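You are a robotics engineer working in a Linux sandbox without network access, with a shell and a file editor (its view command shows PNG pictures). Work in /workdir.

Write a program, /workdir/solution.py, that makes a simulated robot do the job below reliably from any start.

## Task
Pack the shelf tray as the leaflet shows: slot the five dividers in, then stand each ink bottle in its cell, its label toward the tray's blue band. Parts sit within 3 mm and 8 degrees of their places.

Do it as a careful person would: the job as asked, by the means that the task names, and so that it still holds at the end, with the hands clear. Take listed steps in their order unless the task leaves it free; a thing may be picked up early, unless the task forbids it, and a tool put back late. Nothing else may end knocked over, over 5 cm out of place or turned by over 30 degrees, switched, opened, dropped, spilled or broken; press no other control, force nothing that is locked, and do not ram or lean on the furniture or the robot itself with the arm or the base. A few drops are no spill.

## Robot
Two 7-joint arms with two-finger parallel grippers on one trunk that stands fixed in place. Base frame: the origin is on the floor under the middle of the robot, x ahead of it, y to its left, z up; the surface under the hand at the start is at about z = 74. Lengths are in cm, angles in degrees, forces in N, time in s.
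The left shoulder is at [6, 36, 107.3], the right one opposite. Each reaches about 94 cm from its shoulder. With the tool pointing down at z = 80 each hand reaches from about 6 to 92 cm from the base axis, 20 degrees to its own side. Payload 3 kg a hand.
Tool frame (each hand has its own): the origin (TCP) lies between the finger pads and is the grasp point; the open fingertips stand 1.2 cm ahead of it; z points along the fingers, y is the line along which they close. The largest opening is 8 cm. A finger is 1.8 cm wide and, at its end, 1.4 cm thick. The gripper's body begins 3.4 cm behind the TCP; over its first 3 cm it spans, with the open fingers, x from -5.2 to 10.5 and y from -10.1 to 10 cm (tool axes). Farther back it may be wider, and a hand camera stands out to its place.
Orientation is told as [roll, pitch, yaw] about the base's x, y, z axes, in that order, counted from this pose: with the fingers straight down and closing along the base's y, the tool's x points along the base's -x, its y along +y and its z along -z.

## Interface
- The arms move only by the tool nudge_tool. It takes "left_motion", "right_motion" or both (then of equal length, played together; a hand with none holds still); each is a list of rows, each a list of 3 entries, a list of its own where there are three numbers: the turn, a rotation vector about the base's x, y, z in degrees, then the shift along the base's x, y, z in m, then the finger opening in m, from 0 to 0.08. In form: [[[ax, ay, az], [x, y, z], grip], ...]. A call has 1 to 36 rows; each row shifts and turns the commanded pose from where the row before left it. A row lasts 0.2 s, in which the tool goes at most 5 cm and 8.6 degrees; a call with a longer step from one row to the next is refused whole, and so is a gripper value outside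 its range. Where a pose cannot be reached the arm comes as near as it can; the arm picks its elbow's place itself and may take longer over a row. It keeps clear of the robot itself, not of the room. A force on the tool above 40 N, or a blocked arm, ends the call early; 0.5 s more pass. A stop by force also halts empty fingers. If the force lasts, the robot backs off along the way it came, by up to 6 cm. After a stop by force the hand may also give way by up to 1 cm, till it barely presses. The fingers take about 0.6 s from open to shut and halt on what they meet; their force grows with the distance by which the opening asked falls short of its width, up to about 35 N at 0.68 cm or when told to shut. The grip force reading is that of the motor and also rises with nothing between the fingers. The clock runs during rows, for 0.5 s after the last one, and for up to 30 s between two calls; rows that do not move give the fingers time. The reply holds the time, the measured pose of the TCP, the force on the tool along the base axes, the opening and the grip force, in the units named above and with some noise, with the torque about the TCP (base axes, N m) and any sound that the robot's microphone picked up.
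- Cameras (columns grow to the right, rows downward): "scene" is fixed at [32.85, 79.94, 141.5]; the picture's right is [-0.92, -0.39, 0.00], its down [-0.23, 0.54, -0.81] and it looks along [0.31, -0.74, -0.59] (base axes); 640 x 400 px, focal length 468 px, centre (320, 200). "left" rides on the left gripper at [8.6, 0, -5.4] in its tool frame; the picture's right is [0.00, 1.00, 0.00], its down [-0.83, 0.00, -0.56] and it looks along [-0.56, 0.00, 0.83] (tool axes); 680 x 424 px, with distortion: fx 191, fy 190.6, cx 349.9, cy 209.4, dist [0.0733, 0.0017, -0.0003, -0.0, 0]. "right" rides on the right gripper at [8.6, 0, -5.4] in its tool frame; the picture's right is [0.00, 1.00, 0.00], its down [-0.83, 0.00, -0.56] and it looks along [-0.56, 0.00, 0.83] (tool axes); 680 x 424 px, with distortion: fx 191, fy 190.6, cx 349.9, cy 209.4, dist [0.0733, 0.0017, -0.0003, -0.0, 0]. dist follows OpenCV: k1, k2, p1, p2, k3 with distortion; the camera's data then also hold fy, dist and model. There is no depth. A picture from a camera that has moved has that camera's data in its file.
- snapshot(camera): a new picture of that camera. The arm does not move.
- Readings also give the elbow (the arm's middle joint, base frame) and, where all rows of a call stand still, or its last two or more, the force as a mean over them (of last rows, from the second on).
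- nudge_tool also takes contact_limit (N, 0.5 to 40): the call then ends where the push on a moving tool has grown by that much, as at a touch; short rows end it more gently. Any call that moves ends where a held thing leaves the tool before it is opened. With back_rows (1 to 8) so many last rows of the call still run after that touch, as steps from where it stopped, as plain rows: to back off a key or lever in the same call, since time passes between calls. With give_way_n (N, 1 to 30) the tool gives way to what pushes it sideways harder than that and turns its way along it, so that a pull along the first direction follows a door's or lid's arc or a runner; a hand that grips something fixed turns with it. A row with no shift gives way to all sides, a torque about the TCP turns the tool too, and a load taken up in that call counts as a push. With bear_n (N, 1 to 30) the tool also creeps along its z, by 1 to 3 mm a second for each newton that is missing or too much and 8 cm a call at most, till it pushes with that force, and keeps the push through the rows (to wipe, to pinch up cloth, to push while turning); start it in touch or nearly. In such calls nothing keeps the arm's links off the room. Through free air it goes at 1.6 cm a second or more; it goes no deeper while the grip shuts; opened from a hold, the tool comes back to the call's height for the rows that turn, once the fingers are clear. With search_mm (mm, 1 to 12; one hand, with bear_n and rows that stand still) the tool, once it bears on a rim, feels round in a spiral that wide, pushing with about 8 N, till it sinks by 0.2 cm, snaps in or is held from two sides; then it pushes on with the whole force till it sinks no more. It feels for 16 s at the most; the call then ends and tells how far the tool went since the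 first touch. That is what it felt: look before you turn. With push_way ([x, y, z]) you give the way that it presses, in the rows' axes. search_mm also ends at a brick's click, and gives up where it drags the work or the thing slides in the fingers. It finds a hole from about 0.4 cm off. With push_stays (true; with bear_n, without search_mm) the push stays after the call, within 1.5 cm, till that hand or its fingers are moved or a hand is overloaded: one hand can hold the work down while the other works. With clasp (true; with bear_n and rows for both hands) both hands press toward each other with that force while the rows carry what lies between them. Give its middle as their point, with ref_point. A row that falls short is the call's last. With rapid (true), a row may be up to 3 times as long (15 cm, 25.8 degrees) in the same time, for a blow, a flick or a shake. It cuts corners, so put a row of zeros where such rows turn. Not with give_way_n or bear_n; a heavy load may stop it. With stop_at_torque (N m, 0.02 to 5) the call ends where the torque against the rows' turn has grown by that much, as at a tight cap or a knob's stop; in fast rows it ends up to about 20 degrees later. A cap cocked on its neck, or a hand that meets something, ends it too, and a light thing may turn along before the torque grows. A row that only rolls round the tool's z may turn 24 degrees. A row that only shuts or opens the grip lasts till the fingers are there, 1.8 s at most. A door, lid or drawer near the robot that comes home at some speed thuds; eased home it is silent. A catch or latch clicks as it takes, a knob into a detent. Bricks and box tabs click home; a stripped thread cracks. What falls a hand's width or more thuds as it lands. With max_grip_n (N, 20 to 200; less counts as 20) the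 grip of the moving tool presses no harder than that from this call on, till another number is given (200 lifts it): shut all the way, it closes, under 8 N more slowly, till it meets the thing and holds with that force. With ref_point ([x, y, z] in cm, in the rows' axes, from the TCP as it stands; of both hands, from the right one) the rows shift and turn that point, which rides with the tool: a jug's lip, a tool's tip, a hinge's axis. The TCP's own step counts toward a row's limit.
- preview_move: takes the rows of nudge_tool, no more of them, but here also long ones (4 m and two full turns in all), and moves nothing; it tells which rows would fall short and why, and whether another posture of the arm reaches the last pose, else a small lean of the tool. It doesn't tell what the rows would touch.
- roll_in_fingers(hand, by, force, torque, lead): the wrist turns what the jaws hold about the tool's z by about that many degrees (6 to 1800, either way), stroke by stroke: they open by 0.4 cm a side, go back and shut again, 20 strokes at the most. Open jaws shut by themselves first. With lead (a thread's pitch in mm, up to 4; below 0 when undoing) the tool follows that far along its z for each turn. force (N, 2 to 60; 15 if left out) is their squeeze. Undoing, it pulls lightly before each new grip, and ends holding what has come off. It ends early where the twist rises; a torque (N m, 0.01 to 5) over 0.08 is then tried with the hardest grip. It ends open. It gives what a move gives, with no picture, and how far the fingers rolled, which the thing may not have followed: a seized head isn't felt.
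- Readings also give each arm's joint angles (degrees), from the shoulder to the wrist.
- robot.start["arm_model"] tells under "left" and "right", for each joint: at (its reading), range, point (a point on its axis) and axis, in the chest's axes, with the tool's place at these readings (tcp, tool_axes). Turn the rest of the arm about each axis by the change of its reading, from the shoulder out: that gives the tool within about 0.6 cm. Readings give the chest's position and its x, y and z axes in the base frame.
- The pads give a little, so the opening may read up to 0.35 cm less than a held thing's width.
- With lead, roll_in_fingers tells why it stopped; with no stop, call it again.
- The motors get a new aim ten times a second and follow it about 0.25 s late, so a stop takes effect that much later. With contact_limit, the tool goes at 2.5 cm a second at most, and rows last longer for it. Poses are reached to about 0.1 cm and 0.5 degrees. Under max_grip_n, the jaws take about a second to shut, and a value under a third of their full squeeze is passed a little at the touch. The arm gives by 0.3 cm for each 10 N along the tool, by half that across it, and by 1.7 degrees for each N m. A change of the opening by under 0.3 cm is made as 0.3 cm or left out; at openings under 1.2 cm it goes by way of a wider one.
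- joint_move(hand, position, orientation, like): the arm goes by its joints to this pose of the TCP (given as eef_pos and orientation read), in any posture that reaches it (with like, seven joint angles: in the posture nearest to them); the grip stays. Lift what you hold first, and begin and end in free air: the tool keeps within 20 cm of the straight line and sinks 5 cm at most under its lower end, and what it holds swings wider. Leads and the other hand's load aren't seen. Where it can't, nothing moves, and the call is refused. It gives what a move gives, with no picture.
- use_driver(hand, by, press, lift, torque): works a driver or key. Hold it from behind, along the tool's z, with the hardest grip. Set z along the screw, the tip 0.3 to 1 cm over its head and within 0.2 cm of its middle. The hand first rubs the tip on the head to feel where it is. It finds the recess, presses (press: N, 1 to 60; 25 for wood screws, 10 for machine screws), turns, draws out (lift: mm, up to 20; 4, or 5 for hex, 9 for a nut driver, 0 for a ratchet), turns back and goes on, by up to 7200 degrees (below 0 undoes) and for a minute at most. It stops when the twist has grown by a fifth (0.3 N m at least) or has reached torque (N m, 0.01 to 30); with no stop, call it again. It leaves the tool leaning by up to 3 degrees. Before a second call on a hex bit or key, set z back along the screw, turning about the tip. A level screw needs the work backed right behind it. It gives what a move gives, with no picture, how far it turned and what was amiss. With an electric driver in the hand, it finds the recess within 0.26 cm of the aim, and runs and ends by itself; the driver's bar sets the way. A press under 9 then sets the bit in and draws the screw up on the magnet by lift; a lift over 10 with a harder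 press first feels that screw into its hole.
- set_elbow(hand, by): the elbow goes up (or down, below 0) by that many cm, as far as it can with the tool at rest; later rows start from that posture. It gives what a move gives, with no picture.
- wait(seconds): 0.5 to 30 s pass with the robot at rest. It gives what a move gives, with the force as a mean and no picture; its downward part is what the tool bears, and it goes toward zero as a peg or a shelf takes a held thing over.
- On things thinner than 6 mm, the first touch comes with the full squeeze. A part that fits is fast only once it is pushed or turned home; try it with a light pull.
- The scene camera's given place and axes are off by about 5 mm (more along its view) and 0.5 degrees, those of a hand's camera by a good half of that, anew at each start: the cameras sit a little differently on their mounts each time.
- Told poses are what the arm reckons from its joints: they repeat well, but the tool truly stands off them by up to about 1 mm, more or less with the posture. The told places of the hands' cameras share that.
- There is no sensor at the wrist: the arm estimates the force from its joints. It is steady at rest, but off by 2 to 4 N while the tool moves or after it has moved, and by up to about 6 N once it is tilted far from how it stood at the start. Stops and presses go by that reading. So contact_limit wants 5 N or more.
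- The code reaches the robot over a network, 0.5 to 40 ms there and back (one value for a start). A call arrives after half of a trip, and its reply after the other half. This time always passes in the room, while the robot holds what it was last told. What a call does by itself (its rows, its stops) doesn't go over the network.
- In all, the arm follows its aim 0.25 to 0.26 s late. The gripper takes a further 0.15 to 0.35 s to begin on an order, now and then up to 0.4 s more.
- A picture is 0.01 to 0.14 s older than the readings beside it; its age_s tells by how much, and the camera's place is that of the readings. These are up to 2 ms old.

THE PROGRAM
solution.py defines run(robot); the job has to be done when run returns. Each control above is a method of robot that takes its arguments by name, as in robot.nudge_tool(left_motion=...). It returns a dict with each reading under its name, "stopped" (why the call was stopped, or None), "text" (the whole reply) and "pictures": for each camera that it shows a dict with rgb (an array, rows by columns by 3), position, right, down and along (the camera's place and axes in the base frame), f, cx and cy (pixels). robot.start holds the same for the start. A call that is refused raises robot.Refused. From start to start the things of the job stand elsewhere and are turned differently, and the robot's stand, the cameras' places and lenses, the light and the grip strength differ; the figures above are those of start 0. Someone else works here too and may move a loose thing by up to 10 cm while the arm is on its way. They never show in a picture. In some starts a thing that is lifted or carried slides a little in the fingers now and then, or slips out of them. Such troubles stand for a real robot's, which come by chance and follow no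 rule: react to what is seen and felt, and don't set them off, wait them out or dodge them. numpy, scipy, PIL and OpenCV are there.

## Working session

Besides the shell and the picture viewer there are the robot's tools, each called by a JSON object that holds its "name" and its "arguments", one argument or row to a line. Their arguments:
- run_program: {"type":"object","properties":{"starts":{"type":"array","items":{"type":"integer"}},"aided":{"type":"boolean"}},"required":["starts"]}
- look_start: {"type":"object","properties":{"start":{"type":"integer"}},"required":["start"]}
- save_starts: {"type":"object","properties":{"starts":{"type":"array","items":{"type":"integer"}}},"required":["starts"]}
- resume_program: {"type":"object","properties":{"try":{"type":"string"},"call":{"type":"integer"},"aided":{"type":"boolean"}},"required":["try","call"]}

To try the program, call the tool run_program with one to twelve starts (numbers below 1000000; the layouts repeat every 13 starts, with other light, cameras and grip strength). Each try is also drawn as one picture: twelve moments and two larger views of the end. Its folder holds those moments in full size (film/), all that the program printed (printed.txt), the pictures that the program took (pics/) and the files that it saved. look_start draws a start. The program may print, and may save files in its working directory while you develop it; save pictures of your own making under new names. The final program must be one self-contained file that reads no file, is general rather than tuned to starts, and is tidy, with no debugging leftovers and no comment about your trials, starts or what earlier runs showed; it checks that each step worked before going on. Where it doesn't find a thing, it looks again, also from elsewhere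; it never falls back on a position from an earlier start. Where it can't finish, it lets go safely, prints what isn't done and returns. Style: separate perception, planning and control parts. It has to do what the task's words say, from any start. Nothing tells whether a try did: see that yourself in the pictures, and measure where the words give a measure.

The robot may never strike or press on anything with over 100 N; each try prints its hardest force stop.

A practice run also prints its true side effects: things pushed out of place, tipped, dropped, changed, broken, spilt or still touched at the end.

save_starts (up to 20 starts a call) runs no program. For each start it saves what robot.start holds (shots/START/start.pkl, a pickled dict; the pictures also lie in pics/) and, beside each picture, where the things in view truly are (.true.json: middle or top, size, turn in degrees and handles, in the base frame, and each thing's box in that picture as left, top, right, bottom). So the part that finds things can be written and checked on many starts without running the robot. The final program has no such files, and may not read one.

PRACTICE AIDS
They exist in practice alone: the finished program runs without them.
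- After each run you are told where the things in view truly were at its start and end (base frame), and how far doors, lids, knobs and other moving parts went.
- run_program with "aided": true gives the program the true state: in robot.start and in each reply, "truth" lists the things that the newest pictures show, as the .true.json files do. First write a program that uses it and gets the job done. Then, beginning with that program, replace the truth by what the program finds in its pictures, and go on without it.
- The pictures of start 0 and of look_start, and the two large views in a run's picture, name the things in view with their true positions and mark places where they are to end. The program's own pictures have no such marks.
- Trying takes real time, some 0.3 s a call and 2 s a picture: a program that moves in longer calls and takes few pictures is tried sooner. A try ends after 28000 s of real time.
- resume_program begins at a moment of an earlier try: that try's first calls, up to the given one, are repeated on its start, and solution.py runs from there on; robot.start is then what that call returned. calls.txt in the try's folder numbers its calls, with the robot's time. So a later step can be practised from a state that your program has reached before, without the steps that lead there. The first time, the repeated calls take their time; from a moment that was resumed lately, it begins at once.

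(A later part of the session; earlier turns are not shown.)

```bash
cd /workdir; ls; wc -l src/*.py dev/tail.py solution.py; cat mk.sh; ls runs | tail -20
```

```text
dev
lay.py
mk.sh
pics
runs
shots
solution.py
src
start0
v
   113 src/0_head.py
   183 src/1_view.py
   148 src/2_card.py
   193 src/3_bottle.py
   140 src/4_table.py
   199 src/5_world.py
   280 src/6_plan.py
    85 src/7_control.py
   225 src/8_job.py
   304 src/9_pack.py
    50 dev/tail.py
  1920 solution.py
  3840 total
#!/bin/bash
cd /workdir; cat src/[0-9]*.py "$@" > solution.py; python -c "import ast;ast.parse(open('solution.py').read())"; wc -l solution.py
002_start10
003_start0
004_start0
005_start0
006_start12
006_start3
006_start4
006_start8
```

```bash
cd /workdir; cat src/0_head.py src/1_view.py src/2_card.py
```

```text
"""Packs the shelf tray: five dividers into their slots, then ten ink bottles into their cells.

Lengths are in cm and angles in degrees; frames are 4 x 4 matrices in the robot's base frame.
The file has four parts: perception, planning, control, and the job that ties them together.
"""
import copy
import functools
from dataclasses import dataclass, field

import cv2
import numpy as np
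from scipy import ndimage
from scipy.spatial.transform import Rotation, Slerp

# ======================================================================================
# The parts and the robot
# ======================================================================================

TABLE_Z = 74.0

# Tray frame: origin under the middle of the tray, x along it, the blue band on the -y wall.
TRAY_HALF = np.array([12.65, 5.15])
TRAY_HEIGHT, TRAY_FLOOR = 4.0, 0.4
CARD = 0.3
SLOTS_X = (-7.5, -2.5, 2.5, 7.5)
COLUMNS_X = (-10.0, -5.0, 0.0, 5.0, 10.0)
ROWS_Y = (2.5, -2.5)                # the leaflet fills the back row first
COLOURS = ("red", "orange", "green", "blue", "purple")

# Divider frame: origin in the middle of the foot, x along the card.
DIVIDER_HEIGHT = 3.6
LONG_HALF, SHORT_HALF = 13.2, 5.7
EAR_LENGTH, EAR_HEIGHT = 1.0, 1.8

# Bottle frame: origin in the middle of the foot, the label on the -y face.
BOTTLE_HALF = 2.2
SHOULDER_HEIGHT = 5.8
BOTTLE_HEIGHT = 7.8
CAP_RADIUS = 1.4

HANDS = ("left", "right")
SHOULDER = {"left": np.array([6.0, 36.0, 107.3]), "right": np.array([6.0, -36.0, 107.3])}
WRIST_BEHIND, WRIST_ASIDE = 20.7, 8.8       # from the TCP to the wrist's joint, along and across the tool
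LEAST_REACH, FULL_REACH = 28.0, 70.8        # from the shoulder to the wrist's joint
TWIST_MIDDLE, FULL_TWIST = {"left": -45.0, "right": 45.0}, 150.0
TOOL_DOWN = np.diag([-1.0, 1.0, -1.0])


# ======================================================================================
# Geometry
# ======================================================================================

def wrap(angle, period=360.0):
    return (angle + period / 2) % period - period / 2


def turn(rotvec):
    return Rotation.from_rotvec(rotvec, degrees=True).as_matrix()


def turn_of(matrix):
    return Rotation.from_matrix(matrix[:3, :3]).as_rotvec(degrees=True)


def rigid(position, rotation):
    out = np.eye(4)
    out[:3, :3], out[:3, 3] = rotation, position
    return out


def frame(x=0.0, y=0.0, z=0.0, yaw=0.0):
    c, s = np.cos(np.radians(yaw)), np.sin(np.radians(yaw))
    return np.array([[c, -s, 0, x], [s, c, 0, y], [0, 0, 1, z], [0, 0, 0, 1.0]])


def tool_frame(position, yaw, tilt=0.0):
    """The tool pointing down, heading at yaw, its fingers leaning ahead by tilt."""
    return rigid(position, frame(yaw=yaw)[:3, :3] @ turn([0, -tilt, 0]) @ TOOL_DOWN)


def inverse(pose):
    return rigid(-pose[:3, 3] @ pose[:3, :3], pose[:3, :3].T)


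def apply(pose, points):
    return np.asarray(points, float) @ pose[:3, :3].T + pose[:3, 3]


def raised(pose, height):
    return frame(z=height) @ pose


def yaw_of(pose):
    """Heading taken from the y axis, which a lean of the tool leaves level."""
    return np.degrees(np.arctan2(-pose[0, 1], pose[1, 1]))


def gap(a, b):
    """Distance and angle between two frames."""
    return np.linalg.norm(a[:3, 3] - b[:3, 3]), np.linalg.norm(turn_of(inverse(a) @ b))


def grid(*axes):
    return np.stack(np.meshgrid(*axes, indexing="ij"), -1).reshape(-1, len(axes))


def span(low, high, step):
    return np.linspace(low, high, max(2, int(np.ceil((high - low) / step)) + 1))



def between(a, b, share):
    return rigid(a[:3, 3] + share * (b - a)[:3, 3], turn(share * turn_of(b @ inverse(a))) @ a[:3, :3])

# ======================================================================================
# Perception: pictures
# ======================================================================================

CAMERA_MOUNT = rigid([8.6, 0.0, -5.4], turn([0, -34.208, 0]) @ turn([0, 0, 90]))
LAST_CLEAR_ROW = 362        # below it a hand's camera sees the gripper's body
HUES = {"red": (355.0, 12.0), "orange": (19.0, 7.0), "green": (138.0, 25.0), "blue": (229.0, 10.0),
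        "purple": (280.0, 20.0)}       # middle and half-width


@dataclass
class Block:
    """A box with rounded upright edges; half is measured to the outside."""
    pose: np.ndarray
    half: tuple
    radius: float = 0.0

    def entry(self, starts, ends):
        """The share of each straight way at which it enters the block; 1 or more if it doesn't."""
        back = inverse(self.pose)
        starts = apply(back, starts)
        way = apply(back, ends) - starts
        way = np.where(np.abs(way) < 1e-9, 1e-9, way)
        a, b = (-np.array(self.half) - starts) / way, (np.array(self.half) - starts) / way
        enter, leave = np.minimum(a, b).max(-1), np.maximum(a, b).min(-1)
        return np.where((enter < leave) & (leave > 0), enter, 1.0)

    def surface(self, step):
        """Points all over its faces."""
        points = grid(*(span(-half, half, step) for half in self.half))
        points = points[np.isclose(np.abs(points), self.half).any(1)]
        core = np.clip(points[:, :2], self.radius - np.array(self.half[:2]), np.array(self.half[:2]) - self.radius)
        out = points[:, :2] - core
        points[:, :2] = core + out * np.minimum(1, self.radius / (np.linalg.norm(out, axis=1, keepdims=True) + 1e-9))
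        return apply(self.pose, points)

    def distance(self, points):
        q = np.abs(apply(inverse(self.pose), points)) - self.half
        side = q[..., :2] + self.radius
        flat = np.linalg.norm(np.maximum(side, 0), axis=-1) + np.minimum(side.max(-1), 0) - self.radius
        both = np.stack([flat, q[..., 2]], -1)
        return np.linalg.norm(np.maximum(both, 0), axis=-1) + np.minimum(both.max(-1), 0)


def finger_blocks(tool, opening):
    blocks = []
    for side in (-1, 1):
        blocks.append(Block(tool @ frame(0, side * (opening / 2 + 0.7), 0.1), (1.05, 0.85, 1.25)))
        blocks.append(Block(tool @ frame(0, side * (opening / 2 + 1.6), -2.3), (1.25, 1.3, 1.3)))
    return blocks


class Mount:
    """How far a hand's camera truly sits from where it is told to be."""

    def __init__(self):
        self.error = np.eye(4)


class View:
    """One picture of a hand's camera, balanced so that the table top is neutral and of brightness 1."""

    def __init__(self, picture, mount, opening):
        u, _, v = np.linalg.svd(np.array([picture[k] for k in ("right", "down", "along")], float).T)
        self.told = rigid(picture["position"], u @ v)
        self.tool = self.told @ inverse(CAMERA_MOUNT)
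        self.mount, self.opening = mount, opening
        self.focal = np.array([picture["f"], picture.get("fy", picture["f"])], float)
        self.centre = np.array([picture["cx"], picture["cy"]], float)
        self.lens = np.array(picture.get("dist", np.zeros(5)), float)
        self.rgb = self._balanced(np.asarray(picture["rgb"], np.float32))
        self.fingers = finger_blocks(self.tool, opening)

    @staticmethod
    def _balanced(rgb):
        pixels = rgb[:LAST_CLEAR_ROW:4, ::4].reshape(-1, 3) + 1
        light = pixels.mean(1)
        grey = (np.ptp(pixels, axis=1) < 0.3 * light) & (light > 0.3 * np.percentile(light, 90))
        pixels = pixels[grey] if grey.sum() > 100 else pixels
        warmth = pixels[:, 0] / pixels[:, 2]
        return rgb / np.median(pixels[warmth <= np.percentile(warmth, 60)], axis=0)

    def from_tool(self):
        """The same picture with the tool's frame in place of the base frame."""
        view = copy.copy(self)
        view.told, view.tool, view.fingers = CAMERA_MOUNT, np.eye(4), finger_blocks(np.eye(4), self.opening)
        return view

    @property
    def pose(self):
        return self.told @ self.mount.error

    @property
    def eye(self):
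        return self.pose[:3, 3]

    def project(self, points):
        q = apply(inverse(self.pose), points)
        depth = np.maximum(q[..., 2], 1e-3 + 0.2 * np.hypot(q[..., 0], q[..., 1]))
        x, y = q[..., 0] / depth, q[..., 1] / depth
        k1, k2, p1, p2, k3 = self.lens
        r = x * x + y * y
        grow = 1 + r * (k1 + r * (k2 + r * k3))
        bent = (x * grow + 2 * p1 * x * y + p2 * (r + 2 * x * x), y * grow + p1 * (r + 2 * y * y) + 2 * p2 * x * y)
        return np.stack(bent, -1) * self.focal + self.centre

    def inside(self, pixels, margin=3):
        u, v = pixels[..., 0], pixels[..., 1]
        return (u > margin) & (u < self.rgb.shape[1] - 1 - margin) & (v > margin) & (v < LAST_CLEAR_ROW)

    def sees(self, points, blocks=()):
        seen = self.inside(self.project(points))
        for block in [*self.fingers, *blocks]:
            seen &= block.entry(self.eye, points) >= 1
        return seen

    def sample(self, pixels, image=None):
        """Values of the picture, or of a map made from it, at an array of pixels."""
        image = self.rgb if image is None else image
        flat = pixels.reshape(-1, 2).astype(np.float32)
        padded = np.resize(flat, (-(-len(flat) // 256), 256, 2))
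        values = cv2.remap(image, padded, None, cv2.INTER_LINEAR, borderMode=cv2.BORDER_REPLICATE)
        return values.reshape(-1, *image.shape[2:])[:len(flat)].reshape(pixels.shape[:-1] + image.shape[2:])

    def colours(self, points):
        return self.sample(self.project(points))


def hue_of(rgb):
    """Hue in degrees and saturation of an array of colours."""
    hsv = cv2.cvtColor(np.ascontiguousarray(rgb, np.float32).reshape(1, -1, 3), cv2.COLOR_RGB2HSV)
    return hsv[0, :, 0].reshape(rgb.shape[:-1]), hsv[0, :, 1].reshape(rgb.shape[:-1])


def ramp(value, low, high):
    return np.clip((value - low) / (high - low), 0, 1)


def likeness(rgb, colour, faint=0.12):
    """From 0 to 1: how well each pixel fits a named colour."""
    hue, saturation = hue_of(rgb)
    middle, width = HUES[colour]
    value = rgb.max(-1)
    return ramp(np.abs(wrap(hue - middle)), width + 4, width) * ramp(saturation * value / (value + 0.08), faint, 2 * faint)


@dataclass
class Marks:
    """Points of a model, each with the line in one picture on which it was found."""
    view: View
    points: np.ndarray
    pixels: np.ndarray
    normals: np.ndarray
    sigma: np.ndarray

    def misses(self, pose):
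        return ((self.view.project(apply(pose, self.points)) - self.pixels) * self.normals).sum(1) / self.sigma


@dataclass
class Fit:
    pose: np.ndarray
    share: float        # of the model's marks in sight, how many agree
    count: int          # how many are in sight


def solve(misses, start, spread, rounds=4):
    """Robust least squares; spread tells how far each unknown is expected to lie from zero."""
    x, spread = np.array(start, float), np.asarray(spread, float)
    for _ in range(rounds):
        r = misses(x)
        slope = np.stack([(misses(x + step) - r) / 1e-3 for step in 1e-3 * np.eye(len(x))], 1)
        weight = 1 / (1 + (r / 2.5) ** 2)
        normal = slope.T @ (slope * weight[:, None]) + np.diag(spread ** -2.0)
        x -= np.linalg.solve(normal, slope.T @ (weight * r) + x / spread ** 2)
    return x


def shifted(pose, x):
    """A pose moved in its own axes, by x, y and yaw or by three shifts and a rotation vector."""
    return pose @ (frame(x[0], x[1], 0, x[2]) if len(x) == 3 else rigid(x[:3], turn(x[3:])))


# ======================================================================================
# Perception: the tray and the dividers, by the flutes that show on their cut edges
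# ======================================================================================

FLUTE_PITCH = 0.765
FLUTES_ASIDE = (-0.08, -0.075)      # the pattern lies off the middle of the card


def strips_along(a, b, pieces):
    """Straight pieces of a cut edge, as rows of middle and half-length vector."""
    a, b = np.array(a, float), np.array(b, float)
    return [(a + (b - a) * (k + 0.5) / pieces, (b - a) / pieces / 2 * 0.86) for k in range(pieces)]


def rim_strips():
    x, y = TRAY_HALF - CARD / 2
    strips = [strip for side in (-1, 1) for strip in strips_along((-x, side * y, 0), (x, side * y, 0), 5)
              + strips_along((side * x, -y, 0), (side * x, y, 0), 2)]
    return moved_strips(frame(*FLUTES_ASIDE, TRAY_HEIGHT), np.array(strips))


def top_strips(long):
    x = 12.5 if long else 5.0
    return np.array(strips_along((-x, 0, DIVIDER_HEIGHT), (x, 0, DIVIDER_HEIGHT), 5 if long else 2))


def moved_strips(pose, strips):
    return np.stack([apply(pose, strips[:, 0]), strips[:, 1] @ pose[:3, :3].T], 1)


def flute_marks(view, pose, strips, search, blocks=()):
    """Finds each strip's chequered pattern sideways of its place. Also counts the strips that should show."""
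    along = np.linspace(-1, 1, 49)
    aside = np.arange(-search - 0.3, search + 0.301, 0.04)
    length = np.linalg.norm(strips[:, 1], axis=1)
    normal = np.cross([0, 0, 1], strips[:, 1]) / length[:, None]
    line = strips[:, None, 0] + along[None, :, None] * strips[:, None, 1]
    seen = view.sees(apply(pose, line) + [0, 0, 0.05], blocks)
    patch = view.colours(apply(pose, line[:, None] + aside[None, :, None, None] * normal[:, None, None]))
    red = patch[..., 0]
    contrast = red / (red.mean((1, 2), keepdims=True) + 0.15)
    weight = ndimage.gaussian_filter1d(seen * 1.0, 2, axis=1, mode="constant") * seen
    weight /= weight.sum(1, keepdims=True) + 1e-9
    contrast -= (contrast * weight[:, None]).sum(2, keepdims=True)

    def amplitude(pitch):
        wave = np.exp(2j * np.pi * along * length[:, None] / pitch) * weight
        return np.abs((contrast * wave[:, None]).sum(2))

    strength = amplitude(FLUTE_PITCH)
    clutter = (amplitude(FLUTE_PITCH * 1.6) + amplitude(FLUTE_PITCH * 0.7)) / 2
    strength = ndimage.gaussian_filter1d(strength, 2.0, axis=1)
    rows = np.arange(len(strips))
    best = strength[:, 6:-6].argmax(1) + 6
    low, peak, high = (strength[rows, best + k] for k in (-1, 0, 1))
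    offset = aside[best] + 0.04 * np.clip((high - low) / (2 * (2 * peak - low - high) + 1e-9), -1, 1)
    middle = (line * weight[..., None]).sum(1)
    found_at = apply(pose, middle + offset[:, None] * normal)
    pixels = view.project(found_at)
    way = view.project(found_at + 0.1 * (strips[:, 1] / length[:, None]) @ pose[:3, :3].T) - pixels
    normals = way[:, ::-1] * [1, -1] / (np.linalg.norm(way, axis=1, keepdims=True) + 1e-9)
    across = np.abs(((view.project(found_at + 0.1 * normal @ pose[:3, :3].T) - pixels) * normals).sum(1))
    expected = (seen.mean(1) > 0.55) & (np.minimum(across, np.linalg.norm(way, axis=1)) > 0.55)
    clutter = ndimage.uniform_filter1d(clutter, 7, axis=1)[rows, best]
    found = (seen.mean(1) > 0.55) & (peak > 0.008) & (peak > 2.5 * clutter) & (peak >= np.maximum(low, high))
    sigma = 0.12 + 0.6 * clutter / (peak + 1e-9) + 0.01 * across * 10
    marks = Marks(view, middle[found], pixels[found], normals[found], sigma[found])
    return marks, (found | expected).sum()


def fit_strips(views, pose, strips, blocks=(), searches=(0.8, 0.3), spread=(1.0, 1.0, 5.0)):
    """Slides a thing on the table until its cut edges lie on the flutes that the views show."""
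    x = np.zeros(3)
    for search in searches:
        hits = [flute_marks(view, shifted(pose, x), strips, search, blocks) for view in views]

        def misses(x):
            return np.concatenate([marks.misses(shifted(pose, x)) for marks, _ in hits])

        x = solve(misses, x, spread, rounds=6)
    count = sum(count for _, count in hits)
    return Fit(shifted(pose, x), (np.abs(misses(x)) < 5).sum() / max(2, count), count)


def calibrate(views, pose, strips, blocks=()):
    """Finds the error of one camera's mount, and the tray's pose, from views taken with the hand turned."""
    mount = views[0].mount
    x = np.zeros(9)

    def misses(x):
        mount.error = shifted(np.eye(4), x[3:])
        return np.concatenate([marks.misses(shifted(pose, x[:3])) for marks in hits])

    for search in (1.0, 0.5, 0.25):
        hits = [flute_marks(view, shifted(pose, x[:3]), strips, search, blocks)[0] for view in views]
        x = solve(misses, x, (1, 1, 3, 0.3, 0.3, 0.3, 0.3, 0.3, 0.3), rounds=6)
        agreeing = (np.abs(misses(x)) < 4).sum()
    return Fit(shifted(pose, x[:3]), agreeing / (len(views) * len(strips)), agreeing)


def divider_half(kind):
    return LONG_HALF if kind == "long" else SHORT_HALF


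def divider_blocks(pose, kind):
    half = divider_half(kind)
    return [Block(pose @ frame(z=DIVIDER_HEIGHT / 2), (half - EAR_LENGTH, CARD / 2, DIVIDER_HEIGHT / 2)),
            Block(pose @ frame(z=DIVIDER_HEIGHT - EAR_HEIGHT / 2), (half, CARD / 2, EAR_HEIGHT / 2))]


class DividerHold:
    """Follows a divider in the fingers by the pattern on its top edge, which the camera sees end on."""

    def __init__(self, view, kind, pose):
        self.first = self.pose = inverse(view.tool) @ pose
        half = divider_half(kind)
        edge = grid(np.arange(-half, half, 0.06), (0,), (DIVIDER_HEIGHT,))
        self.edge = apply(self.pose, edge)
        distance = np.linalg.norm(self.edge - CAMERA_MOUNT[:3, 3], axis=1)
        self.usable = view.inside(view.project(apply(pose, edge)), 8) & (np.abs(self.edge[:, 0]) > 1.8) & (distance < 15)
        self.pattern = self._pattern(view, self.edge)

    def _pattern(self, view, edges):
        across = cv2.blur(view.rgb[..., 0], (3, 1))
        light = np.log(view.sample(view.project(apply(view.tool, edges)), across) + 0.1)
        light = np.clip(light - ndimage.gaussian_filter1d(light, 8, axis=-1), -0.5, 0.5)[..., self.usable]
        return light / (np.linalg.norm(light, axis=-1, keepdims=True) + 1e-9)

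    def measure(self, views):
        """Updates the divider's pose in the tool's frame; tells whether the pictures showed it."""
        def slide(x):
            return rigid([x[0], 0, x[1]], turn([0, x[2], 0]))

        def match(tries):
            edges = np.array([apply(slide(x), self.edge) for x in tries])
            alike = np.mean([self._pattern(view, edges) @ self.pattern for view in views], axis=0)
            return alike - 0.03 * np.linalg.norm(tries / [0.5, 0.5, 5], axis=1)

        best = np.zeros(3)
        if match(best[None])[0] < 0.9:
            for scale in (1.0, 0.25, 0.06):
                tries = best + scale * grid(np.linspace(-0.9, 0.9, 13), np.linspace(-0.9, 0.9, 13), np.linspace(-12, 12, 17))
                best = tries[match(tries).argmax()]
        shown = match(best[None])[0] > 0.6
        if shown:
            self.pose = slide(best) @ self.first
        return shown
```

```bash
cd /workdir; cat src/3_bottle.py src/4_table.py
```

```text
# ======================================================================================
# Perception: the bottles, by their coloured outlines, cap tops and labels
# ======================================================================================

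BODY_ROUNDING = 0.5
DISC_RADIUS = 0.98
EDGE_INSET = 0.7        # pixels by which a glossy thing's colour ends short of its outline
LABEL_HALF, LABEL_LOW, LABEL_HIGH = 1.72, 2.16, 4.41


def bottle_blocks(pose):
    cap = (BOTTLE_HEIGHT - SHOULDER_HEIGHT) / 2
    return [Block(pose @ frame(z=SHOULDER_HEIGHT / 2), (BOTTLE_HALF, BOTTLE_HALF, SHOULDER_HEIGHT / 2), BODY_ROUNDING),
            Block(pose @ frame(z=SHOULDER_HEIGHT + cap), (CAP_RADIUS, CAP_RADIUS, cap), CAP_RADIUS)]


def disc_outline():
    outs = np.array([frame(yaw=yaw)[:3, 0] for yaw in range(0, 360, 36)])
    return np.array([DISC_RADIUS * outs + [0, 0, BOTTLE_HEIGHT], np.cross([0, 0, 1], outs), outs])


def bottle_outline(eye, labelled):
    """Where the colour ends for an eye in the bottle's frame: points, their tangents and outward ways."""
    half = np.array([BOTTLE_HALF, BOTTLE_HALF, SHOULDER_HEIGHT / 2]) - BODY_ROUNDING
    axes, rows = np.eye(3), []
    for k in range(3):
        for a, b in grid((-1, 1), (-1, 1))[..., None] * axes[[k - 1, k - 2]]:
            middle = (a + b) * half + [0, 0, SHOULDER_HEIGHT / 2]
            out = np.cross(axes[k], middle - eye)
            out *= np.sign(out @ (a + b)) / np.linalg.norm(out)
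            if min(out @ a, out @ b) > -0.05:
                rows += [(middle + t * half * axes[k] + BODY_ROUNDING * out, axes[k], out)
                         for t in (-0.9, -0.45, 0, 0.45, 0.9)]
    if eye[2] - BOTTLE_HEIGHT > 0.3 * np.linalg.norm(eye[:2]):
        rows += list(disc_outline().transpose(1, 0, 2))
    if labelled and -eye[1] - BOTTLE_HALF > 0.3 * np.linalg.norm(eye[::2] - [0, LABEL_HIGH]):
        for x in (-1.3, 0, 1.3):
            rows += [((x, -BOTTLE_HALF, LABEL_LOW), axes[0], axes[2]), ((x, -BOTTLE_HALF, LABEL_HIGH), axes[0], -axes[2])]
    return np.array(rows).reshape(-1, 3, 3).transpose(1, 0, 2)


def edge_marks(view, colour, pose, outline, search, blocks=()):
    """Finds where a colour ends, up to search cm from each point of an outline. Also counts those in sight."""
    points, tangents, outs = outline
    placed = apply(pose, points)
    seen = view.sees(placed, blocks)
    if not seen.any():
        return Marks(view, np.zeros((0, 3)), np.zeros((0, 2)), np.zeros((0, 2)), np.zeros(0)), 0
    points, placed = points[seen], placed[seen]
    pixels = view.project(placed)
    way = view.project(placed + 0.05 * tangents[seen] @ pose[:3, :3].T) - pixels
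    normals = way[:, ::-1] * [1, -1] / (np.linalg.norm(way, axis=1, keepdims=True) + 1e-9)
    normals *= np.sign(((view.project(placed + 0.05 * outs[seen] @ pose[:3, :3].T) - pixels) * normals).sum(1))[:, None]
    reach = max(2.0, search * view.focal[0] / np.linalg.norm(placed - view.eye, axis=1).mean())
    steps = np.arange(-np.ceil(reach) - 3, np.ceil(reach) + 3.1, 0.5)
    line = pixels[:, None] + steps[None, :, None] * normals[:, None]
    rgb = sum(view.sample(line + k * (normals[:, ::-1] * [1, -1])[:, None]) for k in (-1, 0, 1)) / 3
    like = likeness(ndimage.uniform_filter1d(rgb, 3, axis=1), colour, faint=0.06)
    tint = rgb - rgb.mean(-1, keepdims=True)
    across = tint[:, :-10] - tint[:, 10:]
    across /= np.linalg.norm(across, axis=-1, keepdims=True) + 1e-6
    fall = ((tint[:, 3:-7] - tint[:, 7:-3]) * across).sum(-1)
    gate = np.maximum(like[:, :-10], like[:, 2:-8]) * (1 - 0.9 * like[:, 10:])
    crest = (fall[:, 1:-1] >= np.maximum(fall[:, :-2], fall[:, 2:])) * (fall * gate)[:, 1:-1]
    best = (crest * np.exp(-0.5 * (steps[6:-6] / reach) ** 2)).argmax(1) + 1
    rows = np.arange(len(points))
    low, peak, high = (fall[rows, best + k] for k in (-1, 0, 1))
    offset = steps[best + 5] + 0.5 * np.clip((high - low) / (2 * (2 * peak - low - high) + 1e-9), -1, 1)
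    found = (crest[rows, best - 1] > 0.015) & (gate[rows, best] > 0.3)
    marks = Marks(view, points[found], (pixels + (offset[:, None] + EDGE_INSET) * normals)[found], normals[found],
                  0.25 + 0.02 / peak[found])
    return marks, len(points)


def own_cap(pose):
    return Block(pose @ frame(z=6.7), (1.3, 1.3, 1.0))


def fit_outline(views, colour, outline, place, spread, blocks=(), searches=(0.8, 0.4, 0.2)):
    """Fits the pose place(x) to the views; outline(view, pose) gives the points at which the colour ends."""
    x = np.zeros(len(spread))
    for search in searches:
        pose = place(x)
        hits = [edge_marks(view, colour, pose, outline(view, pose), search, [own_cap(pose), *blocks]) for view in views]

        def misses(x):
            pose = place(x)
            return np.concatenate([marks.misses(pose) for marks, _ in hits])

        x = solve(misses, x, spread)
    count = sum(count for _, count in hits)
    return Fit(place(x), (np.abs(misses(x)) < 3).sum() / max(12, count), count)


def fit_bottle(views, colour, pose, spread, blocks=(), labelled=False, searches=(0.8, 0.4, 0.2)):
    """Fits a bottle near a pose: on its level if spread has three entries, freely if it has six."""
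    def outline(view, pose):
        return bottle_outline(apply(inverse(pose), view.eye), labelled)

    middle = frame(z=BOTTLE_HEIGHT / 2)
    return fit_outline(views, colour, outline, lambda x: shifted(pose @ middle, x) @ inverse(middle), spread, blocks, searches)


def bottle_filling(view, colour, pose, blocks=()):
    """How much of a bottle's coloured surface is in sight, and how well the picture fits there."""
    band = grid((-1.2, 0, 1.2), (-BOTTLE_HALF,), (1.3, 4.9))
    points = np.vstack([apply(frame(yaw=yaw), band) for yaw in (0, 90, 180, 270)]
                       + [grid((-1.55, 1.55), (-1.55, 1.55), (SHOULDER_HEIGHT,)), grid((-0.4, 0.4), (-0.4, 0.4), (BOTTLE_HEIGHT,))])
    normals = np.repeat([[0, -1, 0], [1, 0, 0], [0, 1, 0], [-1, 0, 0], [0, 0, 1]], [6, 6, 6, 6, 8], axis=0)
    rays = apply(inverse(pose), view.eye) - points
    placed = apply(pose, points)
    seen = ((rays * normals).sum(1) > 0.25 * np.linalg.norm(rays, axis=1)) & view.sees(
        placed, [own_cap(pose), *blocks])
    return seen.sum() / 14, likeness(view.colours(placed), colour)[seen].sum() / max(1, seen.sum())


def label_evidence(view, colour, pose, blocks=()):
    """For each of the four faces, from -y round by +x: above 0 where the label shows, below 0 where it doesn't."""
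    evidence = np.zeros(4)
    for k in range(4):
        face = pose @ frame(yaw=90 * k)
        label = apply(face, grid(np.linspace(-1.2, 1.2, 5), (-BOTTLE_HALF,), (2.6, 3.0, 3.4, 3.8, 4.1)))
        ray = view.eye - label[12]
        slant, distance = -face[:3, 1] @ ray / np.linalg.norm(ray), np.linalg.norm(ray)
        seen = view.sees(label, blocks)
        if slant < 0.2 or seen.sum() < 6:
            continue
        rgb = view.colours(label)[seen]
        coloured = likeness(rgb, colour).mean()
        pale = ((hue_of(rgb)[1] < 0.25) & (rgb.max(-1) > 0.25)).mean()
        weight = seen.mean() * ramp(slant, 0.15, 0.45) * min(1.0, (25 / distance) ** 2)
        evidence[k] = weight * (ramp(coloured, 0.35, 0.15) * ramp(pale, 0.3, 0.6) - ramp(coloured, 0.5, 0.8))
    return evidence


def cap_tops(view, step=0.2):
    """Guesses at standing bottles: coloured discs in dark rings, at the height of a cap. Rows of colour, x, y."""
    xs, ys = (np.arange(c - 32, c + 32, step) for c in view.eye[:2])
    plane = grid(xs, ys, [TABLE_Z + BOTTLE_HEIGHT]).reshape(len(xs), len(ys), 3)
    pixels = view.project(plane)
    rgb = view.sample(pixels)
    rise = view.eye[2] - plane[0, 0, 2]
    usable = view.inside(pixels, 6) & (np.linalg.norm(plane - view.eye, axis=-1) < 2.6 * rise)
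    radius = np.linalg.norm(grid(*[np.arange(-8, 9) * step] * 2), axis=1).reshape(17, 17)

    def mean(image, low, high):
        kernel = ((radius >= low) & (radius < high)).astype(np.float32)
        return cv2.filter2D(image.astype(np.float32), -1, kernel / kernel.sum())

    value = rgb.max(-1)
    dark = ramp(mean(value, 1.15, 1.4) / (mean(value, 0, 0.85) + 0.01), 0.95, 0.45)
    guesses = []
    for colour in COLOURS:
        score = mean(likeness(rgb, colour), 0, 0.85) * dark * usable
        peaks = np.argwhere((score > 0.35) & (score == ndimage.maximum_filter(score, 15)))
        guesses += [(score[i, j], colour, xs[i], ys[j]) for i, j in peaks]
    return [guess[1:] for guess in sorted(guesses, reverse=True)[:24]]


def fit_standing(views, colour, pose, blocks=()):
    """The best fit of an upright bottle near a pose; its yaw is only known to a quarter turn."""
    fits = [fit_bottle(views, colour, pose @ frame(yaw=yaw), (1, 1, 30), blocks) for yaw in (0, 30, 60)]
    return max(fits, key=lambda fit: fit.share)


class BottleHold:
    """Follows a bottle in the fingers by its outline as the camera saw it at the grasp."""

    def __init__(self, view, colour, pose, labelled):
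        self.colour = colour
        self.first = self.pose = inverse(view.tool) @ pose
        points, tangents, outs = outline = bottle_outline(apply(inverse(pose), view.eye), labelled)
        marks, _ = edge_marks(view, colour, pose, outline, 0.2, [own_cap(pose)])
        found = (points[:, None] == marks.points).all(2).any(1)
        ahead = Marks(view, marks.points + 0.1 * outs[found], marks.pixels, marks.normals, marks.sigma)
        off = 0.1 * marks.misses(pose) / (marks.misses(pose) - ahead.misses(pose))
        self.outline = np.array([marks.points + off[:, None] * outs[found], tangents[found], outs[found]])[:, np.abs(off) < 0.2]

    def measure(self, views):
        """Updates the bottle's pose in the tool's frame; tells whether the pictures showed it."""
        def place(x):
            return rigid([x[0], 0, x[1]], turn([0, x[2], 0])) @ self.first @ frame(yaw=x[3])

        views = [view.from_tool() for view in views]
        fits = [fit_outline(views, self.colour, lambda *_: self.outline, place, spread, (), searches)
                for spread, searches in (((0.03, 0.03, 0.3, 0.4), (0.1,)), ((0.1, 0.1, 1.5, 1.5), (0.3, 0.2, 0.1)),
                                         ((0.4, 0.4, 6.0, 6.0), (1.0, 0.6, 0.3, 0.15)))]
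        best = max(zip(fits, (0.12, 0.08, 0.0)), key=lambda pair: pair[0].share + pair[1])[0]
        if best.share > 0.4:
            self.pose = best.pose
        return best.share > 0.4


# ======================================================================================
# Perception: where things are on the table
# ======================================================================================

MAP_STEP = 0.25
MAP_X, MAP_Y = np.arange(24, 110, MAP_STEP), np.arange(-62, 66, MAP_STEP)

# Rack frame: origin on the table under the long divider's slot, x along that slot.
RACK_THICKNESS, RAIL_HEIGHT = 0.8, 2.6
RACK_MIDDLE, RACK_HALF = (0.0, -7.0), (13.5, 8.5)
RACK_SLOTS = [frame(z=RACK_THICKNESS)] + [frame(x, -9.5, RACK_THICKNESS, 90) for x in (-7.5, -2.0, 3.5, 9.0)]

# Leaflet frame: origin in the middle of its front foot, y toward its back.
LEAFLET_HALF, LEAFLET_LEAN, LEAFLET_LENGTH = 21.2, 20.0, 30.0


def brownness(rgb):
    hue, saturation = hue_of(rgb)
    return ramp(np.abs(hue - 33), 12, 7) * ramp(saturation, 0.3, 0.42)


def paperness(rgb):
    return ramp((rgb[..., 0] - rgb[..., 2]) / (rgb[..., 0] + 0.05), 0.04, 0.09) * ramp(hue_of(rgb)[1], 0.35, 0.28)


def thin_lines(rgb):
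    """Thin dark brown lines on a pale ground, as the tray's rim looks from afar."""
    blue = np.log(cv2.GaussianBlur(rgb[..., 2], (0, 0), 0.6) + 0.05)
    groove = cv2.morphologyEx(blue, cv2.MORPH_BLACKHAT, np.ones((5, 5)))
    warm = ramp((rgb[..., 0] - rgb[..., 2]) / (rgb[..., 0] + 0.05), 0.05, 0.2)
    return ramp(groove, 0.02, 0.2) * warm * ramp(cv2.blur(brownness(rgb), (11, 11)), 0.8, 0.5)


def table_map(views, height, feature):
    """A feature of the pictures, laid on a level plane over the table and averaged over the views."""
    plane = grid(MAP_X, MAP_Y, [TABLE_Z + height]).reshape(len(MAP_X), len(MAP_Y), 3)
    total, weights = 0.0, 0.02
    for view in views:
        distance = np.linalg.norm(plane - view.eye, axis=-1)
        steep = (view.eye[2] - TABLE_Z - height) / distance
        seen = np.repeat(np.repeat(view.sees(plane[::4, ::4]), 4, 0), 4, 1)[:len(MAP_X), :len(MAP_Y)]
        weight = seen * steep * (steep > 0.35) * np.minimum(1, 25 / distance) ** 2
        total, weights = total + weight * feature(view.colours(plane)), weights + weight
    return (total / weights).astype(np.float32)


def map_distance(block):
    return block.distance(grid(MAP_X, MAP_Y, [TABLE_Z])).reshape(len(MAP_X), len(MAP_Y))


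def best_places(image, plus, minus, yaws, count):
    """Poses at which a map is high on one set of points and low on another, the best first, with scores."""
    size = int(np.linalg.norm(np.vstack([plus, minus]), axis=1).max() / MAP_STEP) + 2
    best, best_yaw = np.full(image.shape, -1.0), np.zeros(image.shape)
    for yaw in yaws:
        kernel = np.zeros((2 * size + 1, 2 * size + 1), np.float32)
        for points, sign in ((plus, 1), (minus, -1)):
            cells = np.rint(points @ frame(yaw=yaw)[:2, :2].T / MAP_STEP).astype(int) + size
            np.add.at(kernel, tuple(cells.T), sign / len(points))
        score = cv2.filter2D(image, -1, cv2.GaussianBlur(kernel, (0, 0), 0.8), borderType=cv2.BORDER_CONSTANT)
        best_yaw[score > best] = yaw
        best = np.maximum(best, score)
    peaks = sorted(np.argwhere(best == ndimage.maximum_filter(best, 13)).tolist(), key=lambda p: -best[tuple(p)])
    return [(frame(MAP_X[i], MAP_Y[j], TABLE_Z, best_yaw[i, j]), best[i, j]) for i, j in peaks[:count]]


def rectangle(half_x, half_y):
    """Points round a rectangle, as many on a short side as on a long one."""
    steps = np.linspace(-1, 1, 80)
    return np.vstack([grid(steps * half_x, (-half_y, half_y)), grid((-half_x, half_x), steps * half_y)])


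def tray_guesses(views):
    half = TRAY_HALF - CARD / 2
    flanks = np.vstack([rectangle(*half + 0.9), rectangle(*half + 1.2), rectangle(*half - 0.9)])
    lines = np.sqrt(table_map(views, TRAY_HEIGHT, thin_lines))
    return [pose for pose, _ in best_places(lines, rectangle(*half), flanks, np.arange(0, 180, 2), 4)]


def band_evidence(view, tray, blocks=()):
    """Above 0 where the picture shows the blue band on the tray's -y wall or none on the other."""
    evidence = 0.0
    for sign, pose in ((1, tray), (-1, tray @ frame(yaw=180))):
        ends = (-11, -10, -9, -8.2, 8.2, 9, 10, 11)
        points = apply(pose, grid(ends, (-TRAY_HALF[1],), np.arange(0.2, 2.7, 0.3))).reshape(len(ends), -1, 3)
        rays = view.eye - points[:, 3]
        slant = rays @ -pose[:3, 1] / np.linalg.norm(rays, axis=1)
        rgb = view.colours(points)
        blue = ramp(((rgb[..., 2] - rgb[..., 0]) / (rgb[..., 2] + 0.05)).max(1), 0.14, 0.28)
        evidence += sign * (view.sees(points, blocks).all(1) * ramp(slant, 0.15, 0.4) * (blue - 0.35)).mean()
    return evidence


def rack_guesses(brown):
    """Poses of the middle of the rack's board, but for a half turn."""
    half = np.array(RACK_HALF)
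    board = np.vstack([rectangle(*half - inset) for inset in (0.5, 1.0, 2.0, 5.0)])
    around = np.vstack([rectangle(*half + outset) for outset in (0.5, 1.0, 2.0)])
    return [pose for pose, _ in best_places(brown, board, around, np.arange(0, 180, 2), 3)]


def rack_strips():
    return np.vstack([moved_strips(frame(*FLUTES_ASIDE) @ slot, top_strips(k == 0)) for k, slot in enumerate(RACK_SLOTS)])


def fit_rack(views, middle, blocks=()):
    fits = [fit_strips(views, middle @ frame(yaw=yaw) @ inverse(frame(*RACK_MIDDLE)), rack_strips(), blocks, (1.4, 0.6, 0.3))
            for yaw in (0, 180)]
    return max(fits, key=lambda fit: fit.share)


def fit_tray(views, guesses, blocks=()):
    """The guess at the tray, refined, with which the most of its rim agrees."""
    fits = [fit_strips(views, pose, rim_strips(), blocks, searches, (3, 3, 5))
            for pose in guesses for searches in ((1.2, 0.6), (4.0, 1.2, 0.6))]
    return max(fits, key=lambda fit: fit.share * fit.count)


def leaflet_blocks(views, tray):
    across = np.linspace(-1, 1, 60) * (LEAFLET_HALF - 0.5)
    beside = grid((-LEAFLET_HALF - 1, LEAFLET_HALF + 1), np.linspace(0, 2, 10))
    paper = table_map(views, 0, paperness) * (map_distance(Block(tray, (*TRAY_HALF, 1))) > 4)
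    pose, score = best_places(paper, grid(across, (0.4, 0.8, 1.5, 3)),
                              np.vstack([grid(across, (-0.4, -0.8, -1.5)), beside]), np.arange(-130, -49, 2), 1)[0]
    slab = pose @ rigid([0, 0, 0], turn([-LEAFLET_LEAN, 0, 0])) @ frame(0, 4, LEAFLET_LENGTH / 2)
    return [Block(slab, (LEAFLET_HALF + 1, 4, LEAFLET_LENGTH / 2))] if score > 0.3 else []


def carton_blocks(brown, rack):
    """Large brown things other than the rack."""
    places = grid(MAP_X, MAP_Y, [TABLE_Z])
    away = map_distance(Block(rack @ frame(*RACK_MIDDLE), (*RACK_HALF, 1))) > 10
    labels, count = ndimage.label(ndimage.binary_opening((cv2.blur(brown, (17, 17)) > 0.5) & away, np.ones((17, 17))))
    blocks = []
    for k in range(1, count + 1):
        middle, size, angle = cv2.minAreaRect(places[labels.ravel() == k, :2].astype(np.float32))
        blocks.append(Block(frame(*middle, TABLE_Z + 6, angle), (size[0] / 2 + 1, size[1] / 2 + 1, 6)))
    return blocks
```

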